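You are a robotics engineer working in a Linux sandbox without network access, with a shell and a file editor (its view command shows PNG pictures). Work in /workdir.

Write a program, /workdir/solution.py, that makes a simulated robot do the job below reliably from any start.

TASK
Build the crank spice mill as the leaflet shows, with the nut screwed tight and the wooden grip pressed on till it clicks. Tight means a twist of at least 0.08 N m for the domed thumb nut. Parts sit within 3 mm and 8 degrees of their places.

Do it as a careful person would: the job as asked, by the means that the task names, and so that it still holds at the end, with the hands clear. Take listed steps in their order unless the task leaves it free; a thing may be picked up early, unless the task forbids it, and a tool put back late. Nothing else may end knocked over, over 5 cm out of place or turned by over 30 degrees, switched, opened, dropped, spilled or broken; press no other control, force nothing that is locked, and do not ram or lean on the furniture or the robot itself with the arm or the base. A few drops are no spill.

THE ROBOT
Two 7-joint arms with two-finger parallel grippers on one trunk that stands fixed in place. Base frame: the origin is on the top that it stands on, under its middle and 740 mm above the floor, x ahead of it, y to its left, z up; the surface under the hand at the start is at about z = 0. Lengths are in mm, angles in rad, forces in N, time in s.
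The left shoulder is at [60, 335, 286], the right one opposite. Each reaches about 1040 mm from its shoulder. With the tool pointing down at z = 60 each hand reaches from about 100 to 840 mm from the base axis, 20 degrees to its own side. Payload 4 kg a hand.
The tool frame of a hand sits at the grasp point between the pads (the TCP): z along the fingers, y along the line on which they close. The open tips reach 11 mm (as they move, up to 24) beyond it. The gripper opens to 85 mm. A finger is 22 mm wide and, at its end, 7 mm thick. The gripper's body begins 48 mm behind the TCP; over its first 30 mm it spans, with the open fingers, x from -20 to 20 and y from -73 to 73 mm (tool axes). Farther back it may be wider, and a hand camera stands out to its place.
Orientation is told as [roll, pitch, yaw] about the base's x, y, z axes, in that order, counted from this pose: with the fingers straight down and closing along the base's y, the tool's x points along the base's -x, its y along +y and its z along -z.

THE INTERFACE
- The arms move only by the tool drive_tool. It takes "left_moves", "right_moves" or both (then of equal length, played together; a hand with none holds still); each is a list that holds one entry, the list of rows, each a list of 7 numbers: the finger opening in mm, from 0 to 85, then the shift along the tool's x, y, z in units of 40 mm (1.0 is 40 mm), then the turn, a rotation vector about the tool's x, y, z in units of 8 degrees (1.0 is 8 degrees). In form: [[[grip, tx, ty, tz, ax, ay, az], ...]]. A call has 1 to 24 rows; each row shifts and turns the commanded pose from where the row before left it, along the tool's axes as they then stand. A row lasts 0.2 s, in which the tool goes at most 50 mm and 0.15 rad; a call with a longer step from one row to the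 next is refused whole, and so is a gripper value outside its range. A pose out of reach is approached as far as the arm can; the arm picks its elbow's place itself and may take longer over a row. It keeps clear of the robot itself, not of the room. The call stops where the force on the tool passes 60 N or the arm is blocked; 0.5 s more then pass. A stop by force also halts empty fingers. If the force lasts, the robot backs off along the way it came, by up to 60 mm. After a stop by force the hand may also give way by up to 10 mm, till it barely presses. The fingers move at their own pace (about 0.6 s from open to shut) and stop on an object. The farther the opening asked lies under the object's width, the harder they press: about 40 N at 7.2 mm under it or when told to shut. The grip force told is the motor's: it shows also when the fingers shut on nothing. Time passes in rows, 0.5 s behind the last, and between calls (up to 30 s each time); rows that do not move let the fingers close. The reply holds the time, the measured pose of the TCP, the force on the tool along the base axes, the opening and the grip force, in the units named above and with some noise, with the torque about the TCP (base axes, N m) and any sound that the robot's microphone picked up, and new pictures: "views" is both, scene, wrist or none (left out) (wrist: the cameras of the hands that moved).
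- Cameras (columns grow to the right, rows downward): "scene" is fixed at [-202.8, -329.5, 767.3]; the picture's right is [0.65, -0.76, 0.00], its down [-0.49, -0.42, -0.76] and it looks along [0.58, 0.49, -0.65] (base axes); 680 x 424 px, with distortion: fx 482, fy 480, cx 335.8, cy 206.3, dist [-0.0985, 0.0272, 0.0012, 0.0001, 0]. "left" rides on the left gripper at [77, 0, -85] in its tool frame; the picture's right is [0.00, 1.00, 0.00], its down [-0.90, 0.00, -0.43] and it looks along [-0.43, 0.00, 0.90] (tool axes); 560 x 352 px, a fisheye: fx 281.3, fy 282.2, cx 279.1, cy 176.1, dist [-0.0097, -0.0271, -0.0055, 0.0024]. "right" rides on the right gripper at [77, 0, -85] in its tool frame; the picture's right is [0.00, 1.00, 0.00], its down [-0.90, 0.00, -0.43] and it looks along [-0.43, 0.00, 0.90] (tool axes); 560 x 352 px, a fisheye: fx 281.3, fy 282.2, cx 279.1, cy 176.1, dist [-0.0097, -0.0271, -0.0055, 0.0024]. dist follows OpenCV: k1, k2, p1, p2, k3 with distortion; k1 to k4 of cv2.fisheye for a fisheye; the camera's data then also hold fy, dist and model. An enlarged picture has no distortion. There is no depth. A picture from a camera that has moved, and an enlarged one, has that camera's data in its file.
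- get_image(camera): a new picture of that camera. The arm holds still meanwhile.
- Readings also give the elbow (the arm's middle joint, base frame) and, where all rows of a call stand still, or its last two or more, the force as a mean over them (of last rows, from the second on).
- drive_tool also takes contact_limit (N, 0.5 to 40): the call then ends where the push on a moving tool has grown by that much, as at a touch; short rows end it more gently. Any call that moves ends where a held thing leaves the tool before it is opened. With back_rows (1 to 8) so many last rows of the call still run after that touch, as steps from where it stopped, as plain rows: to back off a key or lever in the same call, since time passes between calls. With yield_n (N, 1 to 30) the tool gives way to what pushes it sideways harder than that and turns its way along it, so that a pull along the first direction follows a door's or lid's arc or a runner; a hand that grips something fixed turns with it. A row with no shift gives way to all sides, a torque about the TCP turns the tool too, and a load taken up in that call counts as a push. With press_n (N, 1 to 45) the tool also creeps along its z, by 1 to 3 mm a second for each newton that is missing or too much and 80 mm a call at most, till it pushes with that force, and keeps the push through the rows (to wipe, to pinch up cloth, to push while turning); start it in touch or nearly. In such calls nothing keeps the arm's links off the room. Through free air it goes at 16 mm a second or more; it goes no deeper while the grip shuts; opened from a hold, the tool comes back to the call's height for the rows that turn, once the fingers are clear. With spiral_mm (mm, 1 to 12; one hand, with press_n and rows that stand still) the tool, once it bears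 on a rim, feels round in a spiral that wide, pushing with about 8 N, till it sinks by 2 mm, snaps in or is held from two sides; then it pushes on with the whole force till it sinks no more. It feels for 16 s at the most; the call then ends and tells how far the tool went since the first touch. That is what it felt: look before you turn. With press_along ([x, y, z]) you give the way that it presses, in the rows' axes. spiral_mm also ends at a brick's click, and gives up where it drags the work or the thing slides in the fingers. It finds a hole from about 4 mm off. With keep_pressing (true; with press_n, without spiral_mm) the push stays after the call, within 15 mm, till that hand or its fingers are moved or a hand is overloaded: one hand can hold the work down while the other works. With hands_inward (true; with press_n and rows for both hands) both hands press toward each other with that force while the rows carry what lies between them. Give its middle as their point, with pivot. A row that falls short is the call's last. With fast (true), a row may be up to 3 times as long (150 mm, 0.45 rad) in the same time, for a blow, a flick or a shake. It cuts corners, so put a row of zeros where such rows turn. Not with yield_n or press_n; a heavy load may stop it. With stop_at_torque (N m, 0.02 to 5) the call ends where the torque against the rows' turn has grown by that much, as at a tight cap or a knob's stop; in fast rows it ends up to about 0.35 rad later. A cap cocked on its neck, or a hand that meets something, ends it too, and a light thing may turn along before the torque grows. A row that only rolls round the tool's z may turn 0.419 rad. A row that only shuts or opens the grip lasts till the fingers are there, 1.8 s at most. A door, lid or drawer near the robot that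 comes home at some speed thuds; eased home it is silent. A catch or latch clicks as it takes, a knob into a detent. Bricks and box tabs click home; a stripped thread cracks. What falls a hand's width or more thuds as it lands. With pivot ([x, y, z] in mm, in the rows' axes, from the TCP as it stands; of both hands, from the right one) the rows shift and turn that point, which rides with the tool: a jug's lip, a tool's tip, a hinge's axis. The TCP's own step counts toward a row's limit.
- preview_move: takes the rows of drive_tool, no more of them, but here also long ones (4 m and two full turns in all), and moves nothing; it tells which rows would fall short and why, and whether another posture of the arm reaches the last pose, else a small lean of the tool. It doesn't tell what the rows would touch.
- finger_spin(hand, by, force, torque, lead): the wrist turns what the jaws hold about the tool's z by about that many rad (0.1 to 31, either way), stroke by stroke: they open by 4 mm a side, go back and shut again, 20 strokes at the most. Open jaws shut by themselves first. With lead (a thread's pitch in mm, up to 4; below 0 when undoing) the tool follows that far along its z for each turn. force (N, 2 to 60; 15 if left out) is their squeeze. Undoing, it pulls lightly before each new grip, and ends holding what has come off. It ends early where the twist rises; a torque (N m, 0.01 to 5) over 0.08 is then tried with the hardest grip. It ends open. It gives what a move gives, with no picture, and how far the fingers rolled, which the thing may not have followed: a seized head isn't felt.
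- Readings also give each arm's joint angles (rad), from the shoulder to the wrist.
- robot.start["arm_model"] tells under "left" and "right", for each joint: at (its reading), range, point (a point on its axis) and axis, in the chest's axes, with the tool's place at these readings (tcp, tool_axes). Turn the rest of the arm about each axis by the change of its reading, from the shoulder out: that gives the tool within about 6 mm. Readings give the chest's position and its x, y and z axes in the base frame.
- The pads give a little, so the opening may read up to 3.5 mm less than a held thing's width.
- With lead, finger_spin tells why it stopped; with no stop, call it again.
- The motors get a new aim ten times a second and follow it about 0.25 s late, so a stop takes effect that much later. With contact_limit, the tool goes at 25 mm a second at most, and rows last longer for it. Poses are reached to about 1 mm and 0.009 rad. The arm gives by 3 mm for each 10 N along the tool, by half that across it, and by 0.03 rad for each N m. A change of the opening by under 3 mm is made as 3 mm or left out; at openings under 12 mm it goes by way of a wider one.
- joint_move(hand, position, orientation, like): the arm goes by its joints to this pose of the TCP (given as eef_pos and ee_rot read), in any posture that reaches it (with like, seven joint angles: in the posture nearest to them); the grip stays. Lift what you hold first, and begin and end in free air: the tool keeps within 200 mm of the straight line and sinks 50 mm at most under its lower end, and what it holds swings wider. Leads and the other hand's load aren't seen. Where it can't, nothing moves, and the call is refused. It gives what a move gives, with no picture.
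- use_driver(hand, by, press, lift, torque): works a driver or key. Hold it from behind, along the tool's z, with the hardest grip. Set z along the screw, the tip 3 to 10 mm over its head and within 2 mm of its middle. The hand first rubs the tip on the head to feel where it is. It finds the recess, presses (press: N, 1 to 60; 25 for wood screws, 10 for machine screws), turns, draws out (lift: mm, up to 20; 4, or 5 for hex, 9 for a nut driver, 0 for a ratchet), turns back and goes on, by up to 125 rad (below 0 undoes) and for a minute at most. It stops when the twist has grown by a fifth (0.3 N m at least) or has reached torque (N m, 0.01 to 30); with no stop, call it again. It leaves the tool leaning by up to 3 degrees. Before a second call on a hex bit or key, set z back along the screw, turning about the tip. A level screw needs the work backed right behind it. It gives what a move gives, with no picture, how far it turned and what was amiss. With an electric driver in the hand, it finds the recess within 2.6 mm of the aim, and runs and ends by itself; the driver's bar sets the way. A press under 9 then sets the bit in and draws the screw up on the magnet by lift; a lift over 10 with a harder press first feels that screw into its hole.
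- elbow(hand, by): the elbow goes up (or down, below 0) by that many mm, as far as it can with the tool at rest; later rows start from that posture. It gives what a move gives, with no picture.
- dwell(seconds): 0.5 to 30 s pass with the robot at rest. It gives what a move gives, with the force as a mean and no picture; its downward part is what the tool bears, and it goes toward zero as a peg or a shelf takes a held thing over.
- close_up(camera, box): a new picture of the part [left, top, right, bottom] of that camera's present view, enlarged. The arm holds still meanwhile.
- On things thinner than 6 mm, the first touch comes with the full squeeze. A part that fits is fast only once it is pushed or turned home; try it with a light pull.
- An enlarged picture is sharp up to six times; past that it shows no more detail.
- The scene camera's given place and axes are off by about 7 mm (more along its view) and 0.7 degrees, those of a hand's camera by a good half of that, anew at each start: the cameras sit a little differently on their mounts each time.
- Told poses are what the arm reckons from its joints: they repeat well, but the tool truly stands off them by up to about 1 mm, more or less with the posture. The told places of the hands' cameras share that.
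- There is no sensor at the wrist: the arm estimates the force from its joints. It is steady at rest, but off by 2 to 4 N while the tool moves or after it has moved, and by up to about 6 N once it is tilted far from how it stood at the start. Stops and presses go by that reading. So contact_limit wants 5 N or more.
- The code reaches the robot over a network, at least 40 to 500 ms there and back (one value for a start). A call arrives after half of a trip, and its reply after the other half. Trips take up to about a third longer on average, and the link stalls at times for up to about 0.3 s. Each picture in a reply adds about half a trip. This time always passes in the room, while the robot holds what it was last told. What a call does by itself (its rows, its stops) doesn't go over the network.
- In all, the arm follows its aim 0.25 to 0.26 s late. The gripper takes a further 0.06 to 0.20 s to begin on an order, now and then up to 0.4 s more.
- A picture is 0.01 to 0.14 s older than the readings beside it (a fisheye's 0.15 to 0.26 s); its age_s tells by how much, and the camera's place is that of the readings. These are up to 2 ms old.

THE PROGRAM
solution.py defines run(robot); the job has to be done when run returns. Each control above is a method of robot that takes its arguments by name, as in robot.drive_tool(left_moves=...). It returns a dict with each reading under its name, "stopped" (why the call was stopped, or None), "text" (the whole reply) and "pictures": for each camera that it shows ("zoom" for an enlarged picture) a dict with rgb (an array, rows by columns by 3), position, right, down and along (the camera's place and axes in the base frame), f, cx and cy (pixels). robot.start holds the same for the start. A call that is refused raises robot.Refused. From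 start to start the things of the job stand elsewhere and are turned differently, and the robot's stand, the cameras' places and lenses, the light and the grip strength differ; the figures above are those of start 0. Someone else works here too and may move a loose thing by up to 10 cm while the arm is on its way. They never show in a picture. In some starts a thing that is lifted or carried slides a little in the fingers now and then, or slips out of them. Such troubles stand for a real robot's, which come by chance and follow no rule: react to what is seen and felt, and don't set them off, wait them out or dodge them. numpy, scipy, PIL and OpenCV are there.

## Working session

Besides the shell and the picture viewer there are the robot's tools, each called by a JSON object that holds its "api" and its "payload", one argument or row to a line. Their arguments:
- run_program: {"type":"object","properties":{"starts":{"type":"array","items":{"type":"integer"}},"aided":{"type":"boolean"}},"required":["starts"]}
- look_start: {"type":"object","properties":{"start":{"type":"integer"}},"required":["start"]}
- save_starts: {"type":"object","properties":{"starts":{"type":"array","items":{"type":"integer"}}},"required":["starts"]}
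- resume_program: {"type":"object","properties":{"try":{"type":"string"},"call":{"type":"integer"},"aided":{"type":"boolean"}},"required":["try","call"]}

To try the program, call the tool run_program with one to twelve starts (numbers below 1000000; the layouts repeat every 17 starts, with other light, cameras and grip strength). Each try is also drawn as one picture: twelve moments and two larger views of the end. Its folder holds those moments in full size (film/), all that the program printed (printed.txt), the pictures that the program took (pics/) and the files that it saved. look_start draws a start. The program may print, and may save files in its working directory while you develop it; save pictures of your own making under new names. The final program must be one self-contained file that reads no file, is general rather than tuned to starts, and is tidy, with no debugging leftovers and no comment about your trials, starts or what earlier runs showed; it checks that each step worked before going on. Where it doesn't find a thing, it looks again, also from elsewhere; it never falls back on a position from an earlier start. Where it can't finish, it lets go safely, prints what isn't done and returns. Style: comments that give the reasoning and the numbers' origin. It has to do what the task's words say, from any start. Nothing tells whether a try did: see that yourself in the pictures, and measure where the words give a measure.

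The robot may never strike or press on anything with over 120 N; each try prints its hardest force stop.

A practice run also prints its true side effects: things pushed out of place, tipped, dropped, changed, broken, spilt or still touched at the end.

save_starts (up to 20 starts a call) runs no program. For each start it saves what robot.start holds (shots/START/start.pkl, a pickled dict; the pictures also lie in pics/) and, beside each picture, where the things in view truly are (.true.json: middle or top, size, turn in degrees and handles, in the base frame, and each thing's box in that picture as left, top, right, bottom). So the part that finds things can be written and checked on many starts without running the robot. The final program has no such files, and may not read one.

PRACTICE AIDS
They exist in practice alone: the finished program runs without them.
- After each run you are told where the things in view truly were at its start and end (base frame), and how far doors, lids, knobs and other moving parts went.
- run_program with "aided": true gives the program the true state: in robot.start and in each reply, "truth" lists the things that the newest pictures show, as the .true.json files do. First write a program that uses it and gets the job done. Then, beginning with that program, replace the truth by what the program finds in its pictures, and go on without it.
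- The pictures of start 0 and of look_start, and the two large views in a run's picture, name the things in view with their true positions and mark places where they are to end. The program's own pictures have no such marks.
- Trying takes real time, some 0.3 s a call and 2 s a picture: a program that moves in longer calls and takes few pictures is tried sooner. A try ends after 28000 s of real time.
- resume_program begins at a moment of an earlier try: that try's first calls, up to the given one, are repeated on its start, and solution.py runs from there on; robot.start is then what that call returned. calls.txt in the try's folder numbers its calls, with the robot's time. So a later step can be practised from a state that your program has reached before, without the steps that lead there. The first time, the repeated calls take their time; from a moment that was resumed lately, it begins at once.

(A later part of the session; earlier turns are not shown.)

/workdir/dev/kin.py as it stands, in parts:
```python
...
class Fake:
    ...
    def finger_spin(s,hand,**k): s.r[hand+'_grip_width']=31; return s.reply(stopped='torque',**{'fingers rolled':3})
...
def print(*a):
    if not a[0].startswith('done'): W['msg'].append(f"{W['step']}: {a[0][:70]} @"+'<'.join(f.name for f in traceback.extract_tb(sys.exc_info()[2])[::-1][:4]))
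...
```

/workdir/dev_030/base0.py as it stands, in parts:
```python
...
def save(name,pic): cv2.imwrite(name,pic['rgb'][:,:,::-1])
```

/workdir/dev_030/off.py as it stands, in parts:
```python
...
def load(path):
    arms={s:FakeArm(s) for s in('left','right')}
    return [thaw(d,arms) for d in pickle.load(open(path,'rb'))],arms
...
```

{"api": "resume_program", "payload": {
  "try": "031_start72",
  "call": 583,
  "aided": true
}}

```text
start 72: the program ran to its end; ended at 1174 s after 7 calls; force stops 0; side effects: none; picture: runs/033_start72/film.png
truly, at the start (base frame, mm): mill body middle [319.0, 72.0, 43.0], turned 83.0 degrees; grounds drawer middle [258.0, 306.0, 24.0], turned -96.0 degrees; ring burr middle [225.0, 426.0, 19.0], turned 105.0 degrees; burr spindle middle [436.0, 286.0, 78.0], turned -96.0 degrees; brass hopper middle [378.0, 393.0, 29.0], turned -96.0 degrees; hopper cover middle [289.0, -94.0, 17.0], turned 61.0 degrees; spacer collar middle [401.0, -80.0, 10.0], turned -90.0 degrees; setting ring middle [401.0, -135.0, 9.0], turned -90.0 degrees; crank arm middle [473.0, -144.0, 16.0], turned 0.0 degrees; domed thumb nut middle [401.0, -193.0, 14.0], turned -90.0 degrees; crank grip middle [141.0, -203.0, 17.0], turned 6.0 degrees; burr tray middle [342.0, 347.0, 8.0], turned -96.0 degrees; crank tray middle [376.0, -135.0, 7.0], turned -90.0 degrees; leaflet middle [636.0, 90.0, 133.0], turned -90.0 degrees
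truly, at the end (base frame, mm): mill body middle [404.0, 72.0, 43.0], turned -90.0 degrees; grounds drawer middle [384.0, 72.0, 32.0], turned -90.0 degrees; brass hopper middle [404.0, 72.0, 111.0], turned -109.0 degrees; hopper cover middle [403.0, 72.0, 143.0], turned 136.0 degrees; spacer collar middle [403.0, 72.0, 162.0], turned 30.0 degrees; setting ring middle [403.0, 72.0, 173.0], turned -12.0 degrees; crank arm middle [401.0, 112.0, 186.0], turned 92.0 degrees; domed thumb nut middle [403.0, 73.0, 201.0], turned 81.0 degrees; crank grip middle [141.0, -203.0, 17.0], turned 6.0 degrees; leaflet middle [636.0, 90.0, 133.0], turned -90.0 degrees; burr tray middle [342.0, 347.0, 8.0], turned -96.0 degrees; crank tray middle [376.0, -135.0, 7.0], turned -90.0 degrees
0 [('time', 1123.2), ('right_eef_pos', [402.2, 73.6, 217.1]), ('right_ee_rot', [0.005, 0.0, -2.351]), ('right_grip_width', 24.1), ('right_force', [0.8, 0.5, 2.9]), ('left_eef_pos', [396.7, 159.6, 176.9]), ('left_grip_width', 16.8), ('left_force', [1.9, 4.5, 1.9])]
    mill body [404.0, 72.0, 43.0] -90.0 0
    domed thumb nut [403.0, 73.0, 202.0] 45.0 0
    crank arm [400.0, 113.0, 186.0] 94.0 9
time: 1172.7
left_eef_pos: [396.7, 159.6, 176.8]
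left_ee_rot: [-1.396, -1.571, -0.087]
left_force: [1.9, 4.6, 1.8]
left_mean force: [2.0, 4.49, 1.8]
left_wrist_torque: [0.34, 0.04, -0.51]
left_grip_width: 16.8
left_grasp_force: 0.0
left_joint angles: [-0.518, 1.073, -0.126, 2.168, -1.21, 1.433, 0.051]
left_elbow: [378.0, 517.9, 487.1]
right_eef_pos: [401.7, 72.3, 216.4]
right_ee_rot: [-0.011, -0.014, 1.358]
right_force: [1.3, 0.9, 0.1]
right_mean force: [1.23, 1.0, 0.15]
right_wrist_torque: [-0.31, 0.13, 0.1]
right_grip_width: 36.0
right_grasp_force: 0.1
right_joint angles: [1.121, 0.595, 0.436, 1.374, -0.255, 1.211, -2.447]
right_elbow: [168.9, -118.1, 633.1]
chest position: [0.1, 0.1, 285.
1 [('time', 1172.7), ('right_eef_pos', [401.7, 72.3, 216.4]), ('right_ee_rot', [-0.011, -0.014, 1.358]), ('right_grip_width', 36.0), ('right_force', [1.3, 0.9, 0.1]), ('left_eef_pos', [396.7, 159.6, 176.8]), ('left_grip_width', 16.8), ('left_force', [1.9, 4.6, 1.8])]
    mill body [404.0, 72.0, 43.0] -90.0 0
    domed thumb nut [403.0, 73.0, 201.0] 81.0 0
    crank arm [401.0, 112.0, 186.0] 92.0 10
```

```bash
cd /workdir; python3 - <<'E'
from PIL import Image
import pickle, cv2, numpy as np
d='runs/031_start72'
a=Image.open(d+'/film/10_1240s.png').convert('RGB').crop((340,70,460,220)).resize((480,600),Image.LANCZOS)
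b=Image.open(d+'/film/11_1448s.png').convert('RGB').crop((340,70,460,220)).resize((480,600),Image.LANCZOS)
V=pickle.load(open(d+'/D.pkl','rb'))
ims=[a,b]
for k in (133,134):
    im=Image.fromarray(cv2.imdecode(np.frombuffer(V[k]['png'],np.uint8),1)); im.thumbnail((600,600)); ims.append(im)
W=sum(i.width for i in ims); o=Image.new('RGB',(W,600)); x=0
for i in ims: o.paste(i,(x,0)); x+=i.width
o.thumbnail((1700,600)); o.save('/tmp/a.png')
E
```

```text
(no output)
```

View /tmp/a.png

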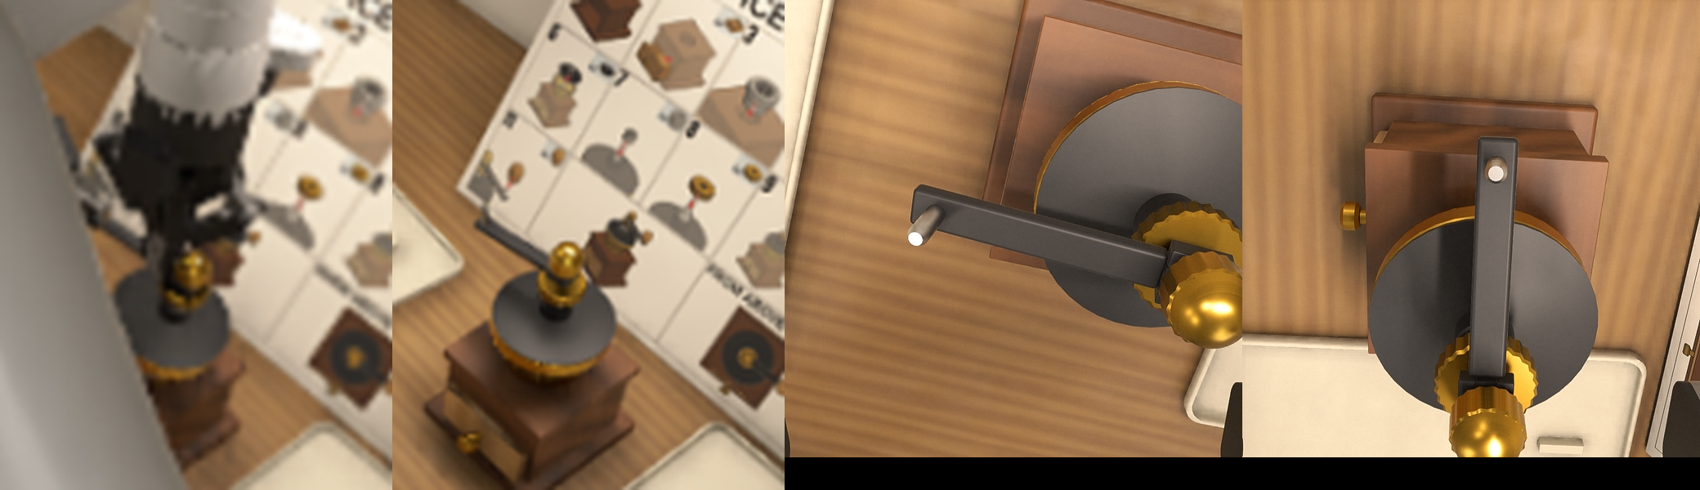

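```bash
cd /workdir; cat > solution.py <<'E'
import numpy as np
from PIL import Image
def run(robot):
    r = robot.finger_spin(hand='right', by=12.0, force=15, torque=0.15, lead=0.8)
    print(r['text'])
    for c in ('left', 'right', 'scene'):
        p = robot.get_image(camera=c)
        Image.fromarray(p['pictures'][c]['rgb']).save(f'X{c}.png')
        tr = p.get('truth') or []; tr = tr['things'] if isinstance(tr, dict) else tr
        for a in tr:
            if a['name'] in ('mill body', 'domed thumb nut', 'crank arm', 'burr spindle'): print(c, a['name'], a['centre'], a['yaw'], a['tilt'])
E
```

```text
(no output)
```

{"api": "resume_program", "payload": {
  "try": "031_start72",
  "call": 583,
  "aided": true
}}

```text
start 72: the program ran to its end; ended at 1173 s after 4 calls; force stops 0; side effects: none; picture: runs/034_start72/film.png
truly, at the start (base frame, mm): mill body middle [319.0, 72.0, 43.0], turned 83.0 degrees; grounds drawer middle [258.0, 306.0, 24.0], turned -96.0 degrees; ring burr middle [225.0, 426.0, 19.0], turned 105.0 degrees; burr spindle middle [436.0, 286.0, 78.0], turned -96.0 degrees; brass hopper middle [378.0, 393.0, 29.0], turned -96.0 degrees; hopper cover middle [289.0, -94.0, 17.0], turned 61.0 degrees; spacer collar middle [401.0, -80.0, 10.0], turned -90.0 degrees; setting ring middle [401.0, -135.0, 9.0], turned -90.0 degrees; crank arm middle [473.0, -144.0, 16.0], turned 0.0 degrees; domed thumb nut middle [401.0, -193.0, 14.0], turned -90.0 degrees; crank grip middle [141.0, -203.0, 17.0], turned 6.0 degrees; burr tray middle [342.0, 347.0, 8.0], turned -96.0 degrees; crank tray middle [376.0, -135.0, 7.0], turned -90.0 degrees; leaflet middle [636.0, 90.0, 133.0], turned -90.0 degrees
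truly, at the end (base frame, mm): mill body middle [404.0, 72.0, 43.0], turned -90.0 degrees; grounds drawer middle [384.0, 72.0, 32.0], turned -90.0 degrees; brass hopper middle [404.0, 72.0, 111.0], turned -109.0 degrees; hopper cover middle [403.0, 72.0, 143.0], turned 136.0 degrees; spacer collar middle [403.0, 72.0, 162.0], turned 29.0 degrees; setting ring middle [403.0, 72.0, 173.0], turned -13.0 degrees; crank arm middle [401.0, 112.0, 186.0], turned 92.0 degrees; domed thumb nut middle [403.0, 72.0, 201.0], turned 82.0 degrees; crank grip middle [141.0, -203.0, 17.0], turned 6.0 degrees; leaflet middle [636.0, 90.0, 133.0], turned -90.0 degrees; burr tray middle [342.0, 347.0, 8.0], turned -96.0 degrees; crank tray middle [376.0, -135.0, 7.0], turned -90.0 degrees
time: 1171.8
left_eef_pos: [396.7, 159.6, 176.8]
left_ee_rot: [-1.391, -1.571, -0.092]
left_force: [2.0, 4.4, 1.7]
left_mean force: [2.01, 4.49, 1.8]
left_wrist_torque: [0.32, 0.04, -0.51]
left_grip_width: 16.8
left_grasp_force: 0.0
left_joint angles: [-0.518, 1.073, -0.126, 2.168, -1.21, 1.433, 0.051]
left_elbow: [378.0, 517.9, 487.1]
right_eef_pos: [401.8, 71.9, 216.0]
right_ee_rot: [-0.006, -0.007, 1.349]
right_force: [0.0, 0.9, 0.9]
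right_mean force: [-0.05, 0.92, 0.73]
right_wrist_torque: [-0.2, -0.12, 0.06]
right_grip_width: 36.0
right_grasp_force: 0.1
right_joint angles: [1.117, 0.6, 0.436, 1.365, -0.257, 1.223, -2.454]
right_elbow: [169.9, -117.1, 632.1]
chest position: [0.1, 0.1, 285.9]
chest axes: [[1.0, 0.0, 0.0], [0.0, 1.0, 0.0], [0.0, 0.0, 1.0]]
fingers rolled: 12.008
strokes: 5
left mill body [404.0, 72.0, 43.0] -90.0 0
left crank arm [401.0, 112.0, 186.0] 92.0 10
left domed thumb nut [403.0, 72.0, 201.0] 82.0 0
right mill body [404.0, 72.0, 43.0] -90.0 0
right crank arm [401.0, 112.0, 186.0] 92.0 10
right domed thumb nut [403.0, 72.0, 201.0] 82.0 0
scene mill body [404.0, 72.0, 43.0] -90.0 0
scene crank arm [401.0, 112.0, 186.0] 92.0 10
scene domed thumb nut [403.0, 72.0, 201.0] 82.0 0
```

```bash
cd /workdir; cat dev/p1_frames.py dev/p7_parts.py dev/p8_bench.py
```

```text
import collections
import functools
import itertools

import cv2
import numpy as np
from scipy.optimize import least_squares
from scipy.spatial.transform import Rotation

# ======================================================================================
# Frames. A pose is a 4 x 4 matrix; lengths are in mm and angles in rad.
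# ======================================================================================

UP = np.array([0.0, 0.0, 1.0])
FINGERS_DOWN = np.diag([-1.0, 1.0, -1.0])  # the tool's axes at roll = pitch = yaw = 0


class Trouble(Exception):
    """A step didn't work out. The text says what was seen or felt."""


def pose(rotation=None, place=(0, 0, 0)):
    matrix = np.eye(4)
    if rotation is not None:
        matrix[:3, :3] = rotation
    matrix[:3, 3] = place
    return matrix


def inverse(frame):
    return pose(frame[:3, :3].T, -frame[:3, :3].T @ frame[:3, 3])


def carry(frame, points):
    """Points given in a frame, told in that frame's parent."""
    return np.asarray(points, float) @ frame[:3, :3].T + frame[:3, 3]


def shifted(frame, by):
    return pose(frame[:3, :3], frame[:3, 3] + by)


def turn(vector):
    return Rotation.from_rotvec(np.array(vector, float)).as_matrix()


def turn_vector(rotation):
    return Rotation.from_matrix(rotation).as_rotvec()


def about_z(angle):
    return turn([0, 0, angle])


def unit(vectors):
    vectors = np.asarray(vectors, float)
    return vectors / (np.linalg.norm(vectors, axis=-1, keepdims=True) + 1e-12)


def wrap(angle, period=2 * np.pi):
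    return (angle + period / 2) % period - period / 2


def heading(vector):
    return np.arctan2(vector[1], vector[0])


def level(angle):
    """The level unit vector with that heading."""
    return np.array([np.cos(angle), np.sin(angle), 0.0])


def angle_between(a, b):
    return np.arctan2(np.linalg.norm(np.cross(a, b)), np.dot(a, b))


def angle_about(axis, a, b):
    """The signed angle from direction a to direction b, both square to the axis."""
    return np.arctan2(np.cross(a, b) @ axis, np.dot(a, b))


def turn_onto(a, b):
    """The shortest turn that takes direction a to direction b."""
    return turn(unit(np.cross(a, b)) * angle_between(a, b))


def downward(yaw, lean=0.0):
    """Tool axes with the fingers down, then leant about the line on which they close.
    A lean below 0 swings the fingertips ahead, away from the camera's side."""
    return about_z(yaw) @ turn([0, lean, 0]) @ FINGERS_DOWN


def blend(a, b, share):
    between = turn_vector(a[:3, :3].T @ b[:3, :3])
    return pose(a[:3, :3] @ turn(share * between), a[:3, 3] + share * (b[:3, 3] - a[:3, 3]))


def circle(count):
    return np.arange(count) * 2 * np.pi / count


def ball(centre, radius):
    """Six points that span a ball."""
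    return centre + radius * np.vstack([np.eye(3), -np.eye(3)])


def upright(frame, height):
    """The level frame over the same spot and with the same heading, at that height."""
    return pose(about_z(heading(frame[:3, 0])), [*frame[:2, 3], height])


def tilt(frame):
    return angle_between(frame[:3, 2], UP)


def gap(a, b):
    """How far two poses are apart, as (mm, rad)."""
    return (np.linalg.norm(a[:3, 3] - b[:3, 3]),
            np.linalg.norm(turn_vector(a[:3, :3].T @ b[:3, :3])))


# ======================================================================================
# The things on the bench. All sizes were measured in enlarged pictures. A thing's frame
# stands in the middle of its foot, with z up.
# ======================================================================================

def square(half, low, high):
    return Box((-half, half), (-half, half), (low, high))


def rod(radius, low, high, chamfer=0.0):
    top = [(radius, high - chamfer), (radius - chamfer, high)] if chamfer else [(radius, high)]
    return Lathe([(0, low), (radius, low), *top, (0, high)])


def washer(radius, height):
    """A part that slides on the 8 mm shaft: a 9 mm hole and chamfers of 1 mm."""
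    return Lathe([(4.5, 1), (5.5, 0), (radius - 1, 0), (radius, 1), (radius, height - 1),
                  (radius - 1, height), (5.5, height), (4.5, height - 1)])


def tray(width, rim, rests=()):
    """Of a tray only the rim and the rests show edges; its walls slope into its floor."""
    bars = [Box((-width / 2, width / 2), (side * 150, side * 147), (rim - 1.5, rim)) for side in (-1, 1)]
    bars += [Box((side * width / 2, side * (width / 2 - 3)), (-150, 150), (rim - 1.5, rim))
             for side in (-1, 1)]
    blocks = [Box((x - 3.5, x + 3.5), (85, 116), (TRAY_FLOOR, 12.5)) for x in rests]
    return Shape(bars + blocks, spacing=8.0, grain=0.8)


TRAY_FLOOR = 4.0
TRAYS = ("burr tray", "crank tray")
FURNITURE = (*TRAYS, "leaflet")
SPINDLE_TOP = 146.6
PIN = np.array([78.0, 0.0, 24.0])  # the tip of the crank's pin
CRANK_PIN = Placed(Lathe([(0, 5.7), (3, 5.7), (3, 22), (1.9, 24), (0, 24)]), [PIN[0], 0, 0])
SPINDLE_END = [square(2.95, 125.5, 135.8), rod(2.5, 135.8, SPINDLE_TOP, 1)]
KNOB = Lathe([(0, 7.6), (3.7, 7.6), (3.7, 16), (6, 16), (7.8, 18), (7.8, 24), (6, 26), (0, 26)])
KNOB_WIDTH, KNOB_MIDDLE = 15.6, np.array([0.0, -21.0, 20.0])  # in the drawer's frame
SHAPES = {
    # The drawer's mouth is on the body's -y side.
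    "body": Shape([square(62, 0, 12), square(50, 12, 76), square(54, 76, 86)],
                  [rod(20.4, 76, 86), Box((-40, 40), (-50, 40), (12, 47.4)), square(40, 47.4, 76)],
                  spacing=3.0),
    # The drawer's frame stands at the back face of its front plate; it slides in along y.
    "drawer": Shape([Box((-39, 39), (0, 86), (0, 31.4)), Box((-43.8, 43.8), (-7.6, 0), (0, 38.8)),
                     Placed(KNOB, [0, 0, 20], turn([np.pi / 2, 0, 0]))],
                    [Box((-35.2, 35.2), (0, 82), (4, 31.4))], spacing=3.0, grain=0.3),
    "ring burr": Shape([Lathe([(15, 0), (19.8, 0), (19.8, 18), (26, 18), (26, 29.2), (25.2, 30),
                               (15.8, 30), (15, 29.2)])]),
    "spindle": Shape([rod(3, 0, 10), Lathe([(0, 10), (13.3, 10), (13.3, 18), (5.5, 39), (0, 39)]),
                      rod(4, 39, 125.5, 1), *SPINDLE_END]),
    "hopper": Shape([Lathe([(27, 0), (29.8, 0), (29.8, 11.5), (46, 39.5), (46, 49.2), (45.2, 50),
                            (43.7, 50), (43.7, 40), (27, 12)])], spacing=3.0),
    "cover": Shape([Lathe([(4.5, 0), (42, 0), (42, 6), (46, 6), (46, 8), (12, 14.2), (12, 25.2),
                           (11.2, 26), (5.3, 26), (4.5, 25.2)])], spacing=3.0),
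    "collar": Shape([washer(9, 12)], spacing=1.0),
    "setting ring": Shape([washer(17.6, 10)], spacing=1.5, grain=0.25),
    # The crank's frame stands under its eye, with x toward the pin.
    "crank": Shape([square(8.9, 0, 8), Box((8.9, 85.8), (-5.8, 5.8), (0.3, 5.7)), CRANK_PIN],
                   [square(3.4, 0, 8)], spacing=1.5, grain=0.2),
    "nut": Shape([Lathe([(0, 0), (11.6, 0), (11.6, 11.5), (11.1, 12.5), (9, 17.3), (5, 20), (0, 20)])],
                 spacing=1.0, grain=0.25),
    "grip": Shape([Lathe([(0, 0), (8.8, 0), (13, 8.4), (14, 19.4), (13.1, 26.4), (8, 32), (0, 33)])],
                  spacing=1.5, grain=0.25),
    "burr tray": tray(230, 16),
    "crank tray": tray(200, 13, rests=(-19.5, 34.5)),
    # The leaflet's frame stands under the middle of its lower edge; it leans back along y.
    "leaflet": Shape([Placed(Box((-210, 210), (0, 3), (0, 297)), [0, 0, 0], turn([-0.47, 0, 0]))],
                     spacing=10.0, grain=1.5),
}
# Two details that are measured by themselves, from close up.
TIP = Shape([rod(4, 100, 125.5, 1), *SPINDLE_END], spacing=0.6)
CRANK_END = Shape([Box((50, 85.8), (-5.8, 5.8), (0.3, 5.7)), CRANK_PIN], spacing=0.7)

# After what turn about its z a thing looks the same again. Those left out are round.
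PERIODS = {"body": np.pi / 2, "drawer": 2 * np.pi, "crank": 2 * np.pi, "burr tray": np.pi,
           "crank tray": np.pi, "leaflet": np.pi}

# By what angle a turned part leans when it has toppled over, from the slope of its outline.
TOPPLED = {"ring burr": 1.5, "spindle": 1.655, "hopper": 1.18, "collar": 1.57,
           "setting ring": 1.57, "nut": 1.57, "grip": 1.48}

# Green less blue, in tones, as the least and the most. Steel measures 0.03 to 0.26, pale
# wood 0.29 to 0.45 and brass 0.40 to 0.83; the rest is room for the light's colour.
STEEL, WOOD, BRASS = (-0.15, 0.29), (0.22, 0.56), (0.33, 1.2)
HUES = {"drawer": WOOD, "grip": WOOD, "hopper": BRASS, "setting ring": BRASS, "nut": BRASS,
        "ring burr": STEEL, "cover": STEEL, "collar": STEEL, "crank": STEEL}
# Green itself, in tones. The crank measures 4.2 to 4.8, and a tray 4.9 to 5.6. The collar
# measures 4.9 to 5.3, and the spindle's socket, which is of its size, 4.0 to 4.5.
SHADES = {"crank": (0, 5.0), "collar": (4.6, 6)}

# ======================================================================================
# What is known of the bench
# ======================================================================================

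ASKEW = 0.1  # the tilt from which a thing no longer counts as standing
LYING = 0.9  # and that from which it lies on its side


def lowest(shape, frame):
    return carry(frame, shape.cloud)[:, 2].min()


def best_views(views, point, count=4):
    """The views that look down on a point most steeply."""
    def merit(view):
        pixel = view.project(point)
        clear = sample(clear_pixels(view), pixel[None, None])[0, 0] * view.shows(pixel)
        return clear * unit(view.camera[:3, 3] - point)[2]
    return [view for view in sorted(views, key=merit, reverse=True)[:count] if merit(view) > 0.3]


def colours_fit(name, frame, views):
    """Whether most of what the views show at that place has the thing's colour."""
    if name not in HUES:
        return True
    points = carry(frame, SHAPES[name].top)
    if tilt(frame) > LYING:
        points = carry(frame, SHAPES[name].cloud)
        points = points[points[:, 2] >= np.percentile(points[:, 2], 75)]
    _, green, blue = np.vstack([sample(tones(view), view.project(points)[None])[0]
                                for view in views]).T
    (least, most), (darkest, lightest) = HUES[name], SHADES.get(name, (0, 6))
    return np.mean((least < green - blue) & (green - blue < most)
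                   & (darkest < green) & (green < lightest)) > 0.55


def stances(name):
    """The ways in which a thing may lie on the bench."""
    if name == "crank":  # flat, across something, or with either end up on a rim
        return [pose(turn([0, pitch, 0]), height * UP)
                for height, pitch in ((2, 0), (13, 0), (2, -0.3), (18, 0.25))]
    if name in FURNITURE:  # half a turn on from here, these face the robot
        return [pose(about_z(np.pi))]
    return [pose(None, 0 * UP if name == "body" else 3 * UP)]


def toppled_stances(name):
    """The ways in which a thing may lie after a fall, beside those."""
    turns = [(0, TOPPLED[name], 0)] if name in TOPPLED else []
    turns += [(-1.7, 0, 0), (1.7, 0, 0)] * (name == "crank")
    frames = [pose(turn(vector)) for vector in turns]
    return [shifted(frame, (3 - lowest(SHAPES[name], frame)) * UP) for frame in frames]


def readings(name, frame):
    """The poses that a rough sighting of a thing could also stand for."""
    def about(point, *turns):
        return [frame @ pose(rotation, point) @ pose(None, np.negative(point))
                for rotation in turns]

    if name == "crank":  # it may lie on a rim, on a rest or on another part
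        return about([38, 0, 3], *(about_z(end) @ turn([0, pitch, 0]) @ turn([roll, 0, 0])
                                   for end in (0, np.pi) for roll, pitch in
                                   ((0, 0), (0, 0.3), (0, -0.3), (0.7, 0), (-0.7, 0))))
    if name == "leaflet":  # its long level edges tell little of where it ends
        return [frame @ pose(None, [aside, 0, 0]) for aside in range(-210, 211, 15)]
    if name == "drawer":
        return [frame, *about([0, 36, 0], about_z(np.pi)), *about([0, 42, 0], about_z(np.pi))]
    return [frame]


class Bench:
    """Where the things stand, as last seen."""

    def __init__(self):
        self.places = {}
        self.upset = set()  # the things that may have fallen or been knocked over

    def floor(self, point):
        """The height of what a thing would stand on there."""
        for name in self.places.keys() & TRAYS:
            if np.all(np.abs(carry(inverse(self.places[name]), point)[:2]) < SHAPES[name].high[:2]):
                return TRAY_FLOOR
        return 0.0

    def neighbours(self, name, frame):
        """The things that may hide some of this one, as (shape, frame): the higher they stand
        over it, the farther off they may be."""
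        found = []
        for other in self.places.keys() - {name, *FURNITURE}:
            apart = (carry(self.places[other], SHAPES[other].middle)
                     - carry(frame, SHAPES[name].middle))
            if np.hypot(*apart[:2]) - 0.7 * apart[2] < SHAPES[name].reach + SHAPES[other].reach:
                found.append((SHAPES[other], self.places[other]))
        return found

    def landing(self, name, frame):
        """The pose in which a thing that falls straight down from this one first strikes."""
        while True:
            points = carry(frame, SHAPES[name].cloud)
            if points[:, 2].min() < self.floor(points.mean(axis=0)) + 1 or any(
                    shape.holds(carry(inverse(place), points), 1.2).any()
                    for shape, place in self.neighbours(name, frame)):
                return frame
            frame = shifted(frame, -UP)

    def tumbles(self, name, frame):
        """The poses in which a thing that has fallen may have come to rest about there:
        upright, leaning on a rim or on another part, or on its side."""
        shape = SHAPES[name]
        over = carry(frame, shape.middle) + 12 * UP
        leans = [(0, 1), (0.22, 6), (TOPPLED.get(name, 0.5), 12)]
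        turns = [turn(lean * level(bearing)) @ upright(frame, 0)[:3, :3]
                 for lean, count in leans for bearing in circle(count)]
        starts = [pose(axes, over - axes @ shape.middle) for axes in turns]
        return [self.landing(name, shifted(start, max(0, -lowest(shape, start)) * UP))
                for start in starts]

    def ruled_out(self, name, frame):
        """Whether a thing with this pose would lie within another or off the bench, or be one
        of the drawings on the leaflet. That stands right behind the body and faces the robot."""
        if name == "leaflet":
            behind, aside, _ = frame[:3, 3] - self.places["body"][:3, 3]
            return behind < 80 or abs(aside) > 70 or frame[0, 1] < np.cos(0.2)
        if name in TRAYS:
            rim = carry(frame, SHAPES[name].cloud[::20])
            return np.mean([self.floor(point) > 0 for point in rim]) > 0.1
        points = carry(frame, SHAPES[name].top)
        if "leaflet" in self.places:
            aside, behind, _ = carry(inverse(self.places["leaflet"]), points.mean(axis=0))
            if abs(aside) > 540 or behind > (15 if abs(aside) < SHAPES["leaflet"].high[0] else 80):
                return True
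        return any(np.mean(shape.holds(carry(inverse(place), points))) > 0.15
                   for shape, place in self.neighbours(name, frame))

    def measure(self, name, frames, views, doubt):
        """The best fit of a thing that lies on the bench, from any of these poses."""
        shape, others = SHAPES[name], self.neighbours(name, frames[0])
        free, fits = SLIDE + SWIVEL * (name in PERIODS or name in self.upset), []
        for start in frames:
            if name == "crank":
                free = range(6)
            elif name not in FURNITURE and tilt(start) < ASKEW and start[2, 3] < 10:
                # It stands on the floor; the spindle's socket holds it 1 mm over that.
                start = upright(start, self.floor(carry(start, shape.middle)) + (name == "spindle"))
            fits.append(fit(shape, start, views, free, doubt, others))
        return max(fits, key=share_of)

    def measure_fallen(self, name, frame, views):
        """The same for a thing that may lie in any way. The first round finds its middle, and
        the second its attitude."""
        for doubt in (4.0, 2.0):
            found = self.measure(name, [frame, *self.tumbles(name, frame)], views, doubt)
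            frame = found.frame
        freer = fit(SHAPES[name], frame, views, range(6), 2.0, self.neighbours(name, frame))
        if freer.share > found.share + 0.06:  # with more freedoms any shape fits a little better
            found = freer
        if name not in PERIODS:  # a turned part is told with its y level
            axes = about_z(heading(found.frame[:3, 2])) @ turn([0, tilt(found.frame), 0])
            found.frame = pose(axes, found.frame[:3, 3])
        return found

    def sightings(self, name, chart):
        """Fits of a thing to the four likeliest places on a chart, the best first."""
        shape, found = SHAPES[name], []
        guesses = list(chart.guesses(shape, stances(name), PERIODS.get(name, 0)))
        if name in self.upset and toppled_stances(name):
            guesses += chart.guesses(shape, toppled_stances(name), 2 * np.pi)
        for score, frame in sorted(guesses, key=lambda guess: -guess[0]):
            views = best_views(chart.views, carry(frame, shape.middle))
            starts = [start for start in readings(name, frame) if not self.ruled_out(name, start)]
            if views and starts and colours_fit(name, frame, views):
                sighting = self.measure(name, starts, views, 4.0)
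                if not self.ruled_out(name, sighting.frame):
                    found.append((score + sighting.share, sighting))
            if len(found) == 4:
                break
        return [sighting for _, sighting in sorted(found, key=lambda entry: -entry[0])]
```

```bash
cd /workdir; sed -n 92,146p dev/p6_arm.py; cat /tmp/sub.py
```

```text
        joints, stretch = self.posture(tool)
        ends = carry(tool, [0 * UP, -HAND * UP]) - self.shoulder * [1, -1, 1]
        return max(0.0, (310 - stretch) / 55, (stretch - 670) / 57, (abs(joints[5]) - 1.6) / 0.4,
                   (abs(joints[6]) - 2.1) / 0.7, (0.2 - joints[1]) / 0.2, (abs(joints[0]) - 1.7) / 0.5,
                   (210 - np.hypot(*ends.T[:2]).min()) / 70)

    def effort(self, tool):
        """The strain, with a leaning to near poses: far ones leave few routes to them."""
        distance = np.hypot(*(tool[:3, 3] - self.shoulder)[:2])
        return self.strain(tool) + distance / 1000 + max(0, distance - 600) / 150

    def route_strain(self, route, roll):
        """The strain along a route. The roll is counted on from that at its start, as the
        wrist can't pass from one end of its range to the other."""
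        strains = list(map(self.strain, route))
        rolls = np.abs(np.unwrap([roll, *(self.posture(tool)[0][6] for tool in route)]))
        return (max(0.3, *strains) + 0.3 * np.mean(strains)
                + 5 * max(0, rolls.max() - 3.0, max(strains) - 0.9))

    def routes(self, start, goal):
        """Lists of poses from start to goal: straight or round the shoulder, with the hand
        turning either way."""
        a, b = start[:3, 3] - self.shoulder, goal[:3, 3] - self.shoulder
        short = wrap(heading(goal[:3, 1]) - heading(start[:3, 1]))
        for spin in (short, short - np.copysign(2 * np.pi, short)):
            unspun = pose(about_z(-spin) @ goal[:3, :3], goal[:3, 3])
            distance, angle = gap(start, unspun)
            shares = np.linspace(0, 1, int(max(distance / 30, (angle + abs(spin)) / 0.2)) + 2)[1:]
            for bow in (0.0, 0.5, 1.0):
                route = []
                for share in shares:
                    straight = blend(start, unspun, share)
                    radius = (1 - share) * np.hypot(*a[:2]) + share * np.hypot(*b[:2])
                    arc = radius * level(heading(a) + share * wrap(heading(b) - heading(a)))
                    aside = (self.shoulder + arc - straight[:3, 3]) * [1, 1, 0]
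                    route.append(pose(about_z(share * spin) @ straight[:3, :3],
                                      straight[:3, 3] + bow * aside))
                yield route

    # ---------------------------------------------------------------- moves

    def rows_to(self, goals, step, turn_step):
        """Rows, and the pose after each, that lead through the goals in straight lines."""
        rows, here = [], self.aim
        for goal in goals:
            distance, angle = gap(here, goal)
            count = int(max(1, np.ceil(distance / step), np.ceil(angle / turn_step)))
            start = here
            for k in range(1, count + 1):
                there = blend(start, goal, k / count)
                change = inverse(here) @ there
                numbers = [self.opening, *change[:3, 3] / ROW_MM,
                           *turn_vector(change[:3, :3]) / ROW_RAD]
                rows.append(([float(number) for number in numbers], there))
                here = there
import os
def sub(f,a,b,n=1):
    f=[x for x in os.listdir('/workdir/dev') if x.startswith(f)][0]; f='/workdir/dev/'+f
    s=open(f).read(); assert s.count(a)>=1,(f,a); assert n==0 or s.count(a)==1,('many',f,a); open(f,'w').write(s.replace(a,b))

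def block(f, first, after, new):
    f='/workdir/dev/'+[x for x in os.listdir('/workdir/dev') if x.startswith(f)][0]
    a=open(f).read(); i=a.index(first); j=a.index(after,i) if after else len(a)
    open(f,'w').write(a[:i]+new+a[j:])
```

```bash
cd /workdir; grep -v -E "SHORT|lower |swung|   (mount|burr|crank tray|leaflet)" runs/031_start73/log.txt | cut -c1-190 | sed -n '1,200p' | grep -E "STEP|body|site|trouble|drawer|entry|DROP|mouth" | head -70
```

```text
[0 v0 0s] drops [np.str_('crank'), np.str_('drawer')]
[0 v0 0s] STEP 0 real 0s
[65 v33 106s] trouble: the pictures of the body don't agree
[168 v79 326s]    body [221.8 185.6   0. ][ 0.   0.  19.8]
[168 v79 326s]    drawer [165.6 380.8   4. ][  0.    0.  -90.3]
[168 v79 326s] STEP 1 real 393s
[176 v81 345s] inspect right body True [0.63 0.65] [222.  185.1   0. ][ 0.   0.  19.8]  TRUE d[-0.  -0.1 -0. ] yaw -160 tilt 0
[181 v82 355s] mouth False [222.  185.1   0. ][  0.    0.  -70.2]
[185 v83 369s] mouth True [222.  185.1   0. ][   0.     0.  -160.2]
[185 v83 369s] site [340.  185.1   0. ][  0.   0. -90.] []
[185 v83 369s] grasp body right cost 0.0 [234.  151.6  89. ][180.    0.   19.8] open 54 strain 0.0
[200 v85 392s] held body w 33.2 [0.59] [221.3 186.6  -0.3][   0.3    0.  -160. ] J [ 1.4  0.7  0.3  1.6 -0.2  0.9 -0.7]  TRUE d[-0.1  0.3  0. ] yaw -160 tilt 0
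[202 v85 401s] release body [341.1 183.5  -0.9][  0.2  -0.2 -90. ] J [ 1.   0.9 -0.   1.2  0.   1.1  0.5]
[211 v87 418s] inspect left body True [0.48 0.49] [340.3 184.3   0. ][  0.    0.  -90.5]  TRUE d[-0.3 -0.3  0. ] yaw -90 tilt 0
[217 v88 433s] mouth True [340.3 184.3   0. ][  0.    0.  -90.5]
[217 v88 433s] done: stand the body ready
[217 v88 433s] STEP 2 real 521s
[223 v90 448s] inspect left drawer True [0.65 0.64] [165.6 380.2   4. ][  0.    0.  -90.1]  TRUE d[ 0.4 -0.2  0.6] yaw -90 tilt 0
[223 v90 448s] grasp drawer left cost 0.75 [181.1 380.2  29.4][180.   37.2  -0.1] open 85.0 strain 0.0
[233 v92 460s] held drawer w 78.0 [0.54] [165.1 381.5   2.9][  0.8   0.4 -89.8] J [ 0.1  0.8 -0.1  2.3 -0.   0.7 -0.2]  TRUE d[-0.3 -0.2  0.3] yaw -90 tilt 0
[236 v93 470s] check drawer 0.53 SLID [0.8 0.3 0.3][ 0.1 -1.1  0.6]  TRUE d[-0.8  0.2 -0.2] yaw -150 tilt 0
[238 v93 474s] release drawer [164.3 209.4   1.2][   0.    -0.1 -149.8] J [-0.8  0.8  0.2  2.1 -0.2  0.9  0.2]
[248 v95 493s] inspect right drawer True [0.65 0.6 ] [163.9 210.1   0. ][   0.     0.  -150.1]  TRUE d[ 0.1 -0.1  0.6] yaw -150 tilt 0
[248 v95 493s] grasp drawer right cost 0.1 [170.9 198.   21.5][180.    0.  -60.1] open 85.0 strain 0.54
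[261 v97 508s] held drawer w 78.0 [0.52] [163.5 210.1   0.6][  -0.5    0.  -150. ] J [ 1.4  0.9  0.1  1.5 -0.2  0.8 -2.3]  TRUE d[ 0.3  0.1 -0. ] yaw -150 tilt 0
[264 v97 515s] DROPPED drawer [179.6 187.  102.9][  -0.1   -0.2 -104.7]  TRUE d[ -11.7    6.5 -102.2] yaw -131 tilt 0
[264 v97 515s] trouble: dropped on purpose
[264 v97 515s]    at go < cross < travel < enter_drawer < slide_drawer_in < attempt [('left', '[296.3 560.1 244.1][180.    0.3  44.1]', 85.3), ('right', '[193.1 183.7 124.4][179.8   0.1 -14.
[264 v97 515s]    load drawer [179.6 187.  102.9][  -0.1   -0.2 -104.7]  TRUE d[ -11.7    6.5 -102.2] yaw -131 tilt 0
[264 v97 515s] landing drawer [179.6 187.    0.9][  -0.1   -0.2 -104.7]  TRUE d[-11.7   6.5  -0.2] yaw -131 tilt 0
[272 v100 527s] landing drawer [179.7 187.1   0.8][   0.     0.  -104.7]  TRUE d[-11.7   6.5  -0.2] yaw -131 tilt 0
[272 v100 527s] landing drawer [179.7 191.2  14. ][  -3.2   12.2 -105.1]  TRUE d[-11.7   6.5 -11.2] yaw -131 tilt 0
[272 v100 527s] landing drawer [176.6 188.9  20.3][ -12.2    3.3 -105.1]  TRUE d[-11.7   6.5 -13. ] yaw -131 tilt 0
[272 v100 527s] landing drawer [176.5 185.2  19.3][  -9.    -8.8 -104. ]  TRUE d[-11.7   6.5 -13.6] yaw -131 tilt 0
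[272 v100 527s] landing drawer [179.7 182.7  10.6][   3.2  -12.2 -105.1]  TRUE d[-11.7   6.5 -11.2] yaw -131 tilt 0
[272 v100 527s] landing drawer [183.9 184.6   5. ][  12.2   -3.3 -105.1]  TRUE d[-11.7   6.5 -10.2] yaw -131 tilt 0
[272 v100 527s] landing drawer [183.8 189.5   8.7][   9.     8.8 -104. ]  TRUE d[-11.7   6.5 -12.2] yaw -131 tilt 0
[272 v100 527s] landing drawer [179.7 195.5  28.6][  -7.9   27.6 -106.6]  TRUE d[-11.7   6.5 -21.9] yaw -131 tilt 0
[272 v100 527s] landing drawer [176.3 192.9  42.3][ -21.    19.9 -108.4]  TRUE d[-11.7   6.5 -29.2] yaw -131 tilt 0
[272 v100 527s] landing drawer [174.7 190.   44.7][ -27.8    7.3 -106.5]  TRUE d[-11.7   6.5 -27.9] yaw -131 tilt 0
[272 v100 527s] landing drawer [173.9 187.1  44.6][ -27.9   -7.  -103. ]  TRUE d[-11.7   6.5 -27.7] yaw -131 tilt 0
[272 v100 527s] landing drawer [173.9 183.8  42.5][ -21.2  -19.7 -101. ]  TRUE d[-11.7   6.5 -29.3] yaw -131 tilt 0
[272 v100 527s] landing drawer [175.5 179.9  28.9][  -8.2  -27.5 -102.7]  TRUE d[-11.7   6.5 -22.1] yaw -131 tilt 0
[272 v100 527s] landing drawer [179.7 176.9  21.2][   7.9  -27.6 -106.6]  TRUE d[-11.7   6.5 -21.9] yaw -131 tilt 0
[272 v100 527s] landing drawer [185.6 176.8  17.5][  21.   -19.9 -108.4]  TRUE d[-11.7   6.5 -24.6] yaw -131 tilt 0
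[272 v100 527s] landing drawer [190.8 180.7   9.1][  27.8   -7.3 -106.5]  TRUE d[-11.7   6.5 -20. ] yaw -131 tilt 0
[272 v100 527s] landing drawer [192.5 187.1   8.9][  27.9    7.  -103. ]  TRUE d[-11.7   6.5 -19.8] yaw -131 tilt 0
[272 v100 527s] landing drawer [190.  193.1  17.4][  21.2   19.7 -101. ]  TRUE d[-11.7   6.5 -24.6] yaw -131 tilt 0
[272 v100 527s] landing drawer [184.8 196.   21.2][   8.2   27.5 -102.7]  TRUE d[-11.7   6.5 -22. ] yaw -131 tilt 0
[272 v100 527s] landing drawer [178.3 194.3   0.6][   0.     0.  -112.8]  TRUE d[-9.   3.3  0. ] yaw -131 tilt 0
[272 v100 527s] landing drawer [178.3 198.3  15.6][  -4.9   11.6 -113.3]  TRUE d[ -9.    3.3 -12. ] yaw -131 tilt 0
[272 v100 527s] landing drawer [175.3 196.1  20.5][ -12.5    1.6 -112.9]  TRUE d[ -9.    3.3 -13. ] yaw -131 tilt 0
[272 v100 527s] landing drawer [175.  192.4  19. ][  -7.7  -10.  -112.1]  TRUE d[ -9.    3.3 -14. ] yaw -131 tilt 0
[272 v100 527s] landing drawer [178.3 189.8   9.5][   4.9  -11.6 -113.3]  TRUE d[ -9.    3.3 -11. ] yaw -131 tilt 0
[272 v100 527s] landing drawer [182.6 191.8   3.5][  12.5   -1.6 -112.9]  TRUE d[-9.   3.3 -9. ] yaw -131 tilt 0
[272 v100 527s] landing drawer [182.4 196.7   9.1][   7.7   10.  -112.1]  TRUE d[ -9.    3.3 -12. ] yaw -131 tilt 0
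[272 v100 527s] landing drawer [178.3 202.2  33.5][ -11.9   26.2 -115.6]  TRUE d[ -9.    3.3 -25. ] yaw -131 tilt 0
[272 v100 527s] landing drawer [175.1 199.8  44.4][ -23.5   16.9 -116.3]  TRUE d[ -9.    3.3 -30. ] yaw -131 tilt 0
[272 v100 527s] landing drawer [173.4 197.2  44.2][ -28.5    3.5 -113.7]  TRUE d[ -9.    3.3 -27. ] yaw -131 tilt 0
[272 v100 527s] landing drawer [172.4 194.3  46.2][ -26.7  -10.7 -110.2]  TRUE d[ -9.    3.3 -30. ] yaw -131 tilt 0
[272 v100 527s] landing drawer [172.2 190.8  40.6][ -18.3  -22.4 -109.1]  TRUE d[ -9.    3.3 -29. ] yaw -131 tilt 0
[272 v100 527s] landing drawer [173.9 186.7  23.7][  -3.9  -28.4 -111.8]  TRUE d[ -9.    3.3 -19. ] yaw -131 tilt 0
[272 v100 527s] landing drawer [178.3 183.6  21.4][  11.9  -26.2 -115.6]  TRUE d[ -9.    3.3 -24. ] yaw -131 tilt 0
[272 v100 527s] landing drawer [184.4 183.7  16.5][  23.5  -16.9 -116.3]  TRUE d[ -9.    3.3 -25. ] yaw -131 tilt 0
[272 v100 527s] landing drawer [189.5 187.9   6.7][  28.5   -3.5 -113.7]  TRUE d[ -9.    3.3 -18. ] yaw -131 tilt 0
[272 v100 527s] landing drawer [191.  194.3  11.7][  26.7   10.7 -110.2]  TRUE d[ -9.    3.3 -22. ] yaw -131 tilt 0
[272 v100 527s] landing drawer [188.3 200.1  19.2][  18.3   22.4 -109.1]  TRUE d[ -9.    3.3 -25. ] yaw -131 tilt 0
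[272 v100 527s] landing drawer [183.2 202.8  22.1][   3.9   28.4 -111.8]  TRUE d[ -9.    3.3 -21. ] yaw -131 tilt 0
[272 v100 527s] inspect right drawer False [0.14 0.15 0.17] [190.  190.8   6.5][  29.2   -2.  -116.9]  TRUE d[ -8.4   1.8 -18.1] yaw -131 tilt 0
[272 v100 527s] the drawer is not where it was
```

```bash
cd /workdir; grep -v -E "SHORT|swung|landing|   (mount|burr|crank tray|leaflet)" runs/031_start73/log.txt | awk '/the drawer is not where it was/{p=1} p' | grep -E "STEP|body|trouble|drawer|entry|DROP|release" | cut -c1-170 | head -48
```

```text
[272 v100 527s] the drawer is not where it was
[272 v100 527s] seek drawer
[272 v100 527s] round drawer [179.62 187.04   0.  ]  TRUE [197.0, 186.0, 20.0]
[284 v105 555s] inspect right drawer True [0.55 0.65 0.65] [174.2 205.4  -0.2][   0.4   -0.1 -131.3]  TRUE d[0.3 0.2 0.6] yaw -131 tilt 0
[284 v105 555s] grasp drawer right cost 0.1 [184.6 196.3  21.5][180.    0.  138.7] open 85.0 strain 0.39
[296 v107 575s] held drawer w 78.0 [0.64] [175.  205.4  -0.9][   1.7   -0.2 -131.3] J [ 1.4  0.9  0.1  1.5 -0.1  0.8  1.2]  TRUE d[ 0.1 -0.2  0.2] yaw -131 tilt 0
[299 v108 581s] check drawer 0.65   TRUE d[ 0.1  0.2 -0.4] yaw -82 tilt 0
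[301 v109 583s] check drawer 0.67   TRUE d[ 0.4 -0.4  0. ] yaw -82 tilt 1
[310 v109 598s] release drawer [248.2 183.1  12.7][ -0.2  -0.2 -90.3] J [ 1.2  0.9 -0.   1.4  0.   0.8  1.9]
[319 v111 617s] inspect left body True [0.54 0.48] [340.3 183.    0. ][  0.    0.  -89.7]  TRUE d[-0.3  0.   0. ] yaw -90 tilt 0
[324 v112 631s] drawer 41.87168162234815 [0.65] [248.4 182.9   8.4][  6.9   0.  -90.3]  TRUE d[ 0.1  0.2 -0.3] yaw -90 tilt 7
[350 v114 678s] inspect left body True [0.54 0.51] [343.5 182.7   0. ][  0.    0.  -89.7]  TRUE d[ 0.5  0.3 -0. ] yaw -90 tilt 0
[355 v115 693s] drawer 2.0814852714026415 [0.56] [291.4 182.   12. ][  0.    0.  -88.7]  TRUE d[ 0.6 -0.7  0.6] yaw -90 tilt 0
[355 v115 693s] trouble: the drawer still stands out by 2.1 mm
[355 v115 693s]    at slide_drawer_in < attempt [('left', '[296.  560.1 242.9][180.    0.1  44.2]', 85.3), ('right', '[256.2 180.6 130. ][-179.9   -0.1 -179.9]', 85.3)]
[363 v117 712s] inspect left body True [0.48 0.44] [343.1 182.7   0. ][  0.    0.  -89.8]  TRUE d[0.9 0.3 0. ] yaw -90 tilt 0
[368 v118 726s] drawer 1.1538775798692882 [0.52] [291.9 181.8  12. ][  0.    0.  -88.7]  TRUE d[ 0.1 -0.5  0.6] yaw -90 tilt 0
[385 v120 761s] inspect left body True [0.53 0.49] [345.1 183.    0. ][  0.    0.  -89.6]  TRUE d[-0.1  0.  -0. ] yaw -90 tilt 0
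[390 v121 776s] drawer -0.5013238724704365 [0.6] [295.6 182.   12. ][  0.    0.  -89.4]  TRUE d[-0.6 -0.3  0.6] yaw -90 tilt 0
[390 v121 776s] done: slide the drawer in
[390 v121 776s] STEP 3 real 945s
[418 v128 826s] entry [0.57] [345.1 183.3   0. ][  0.    0.  -89.5]  TRUE d[-0.1 -0.3 -0. ] yaw -90 tilt 0
[425 v128 838s] release ring burr [345.5 182.5  67.7][  0.3  -0.1 -90. ] J [-0.2  0.6  0.2  1.8  0.1  1.1  0.3]
[427 v128 841s] STEP 4 real 1035s
[452 v135 872s] entry [0.47] [345.1 182.7   0. ][  0.    0.  -89.7]  TRUE d[-0.1  0.3 -0. ] yaw -90 tilt 0
[465 v135 891s] release spindle [345.4 182.6  51.7][ 0.1 -0.1 60.4] J [-0.2  0.4  0.3  1.8 -0.1  1.2  0.1]
[467 v135 894s] STEP 5 real 1113s
[487 v141 927s] entry [0.45] [344.2 182.4   0. ][  0.    0.  -89.6]  TRUE d[ 0.8  0.6 -0. ] yaw -90 tilt 0
[499 v141 947s] release hopper [343.7 182.5  86.1][-0.   0.3 90. ] J [ 0.1  0.5  0.3  2.   0.2  0.9 -0.7]
[501 v141 949s] STEP 6 real 1191s
[522 v147 983s] entry [0.73] [345.5 182.5  51. ][ 0.   0.  58.7]  TRUE d[-0.5  0.5  0.7] yaw -29 tilt 0
[541 v147 1011s] release cover [344.8 183.3 130.2][ -0.   -0.2 105. ] J [ 1.1  0.8  0.1  1.2 -0.1  1.2  0. ]
[543 v147 1013s] STEP 7 real 1293s
[567 v153 1066s] entry [0.82] [345.3 182.9  51. ][ 0.   0.  62.8]  TRUE d[-0.3  0.1  0.7] yaw -30 tilt 0
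[580 v153 1087s] release collar [345.  182.9 155.9][  0.   -0.  119.9] J [ 0.9  0.8 -0.4  1.1  0.3  1.3 -0.2]
[582 v153 1090s] STEP 8 real 1409s
[606 v159 1124s] entry [0.72] [344.9 183.2  51. ][ 0.   0.  58.1]  TRUE d[ 0.1 -0.2  0.7] yaw -31 tilt 0
[619 v159 1143s] release setting ring [344.7 183.2 168.1][ -0.   -0.2 104.9] J [ 0.9  0.8 -0.4  1.1  0.3  1.3 -0.2]
[621 v159 1146s] STEP 9 real 1507s
[646 v165 1193s] release crank [184.4 138.7   1. ][   0.2   -0.3 -150.1] J [ 1.   0.7 -0.2  2.3  1.1 -0.4 -0.1]
[653 v166 1208s] trouble: the right hand fell 44 mm and 0.24 rad short (out of reach)
[678 v171 1256s] DROPPED crank [233.5 151.3 221.6][   0.1    0.  -131.2]  TRUE d[  47.8  -60.4 -226.5] yaw -62 tilt 167
[678 v171 1256s] trouble: dropped on purpose
[697 v179 1308s] trouble: no hand can get at the crank
[704 v182 1322s] trouble: no hand can get at the crank
[711 v185 1336s] trouble: no hand can get at the crank
[711 v185 1336s] STEP 10 real 1730s
[712 v185 1339s] STEP 11 real 1733s
```

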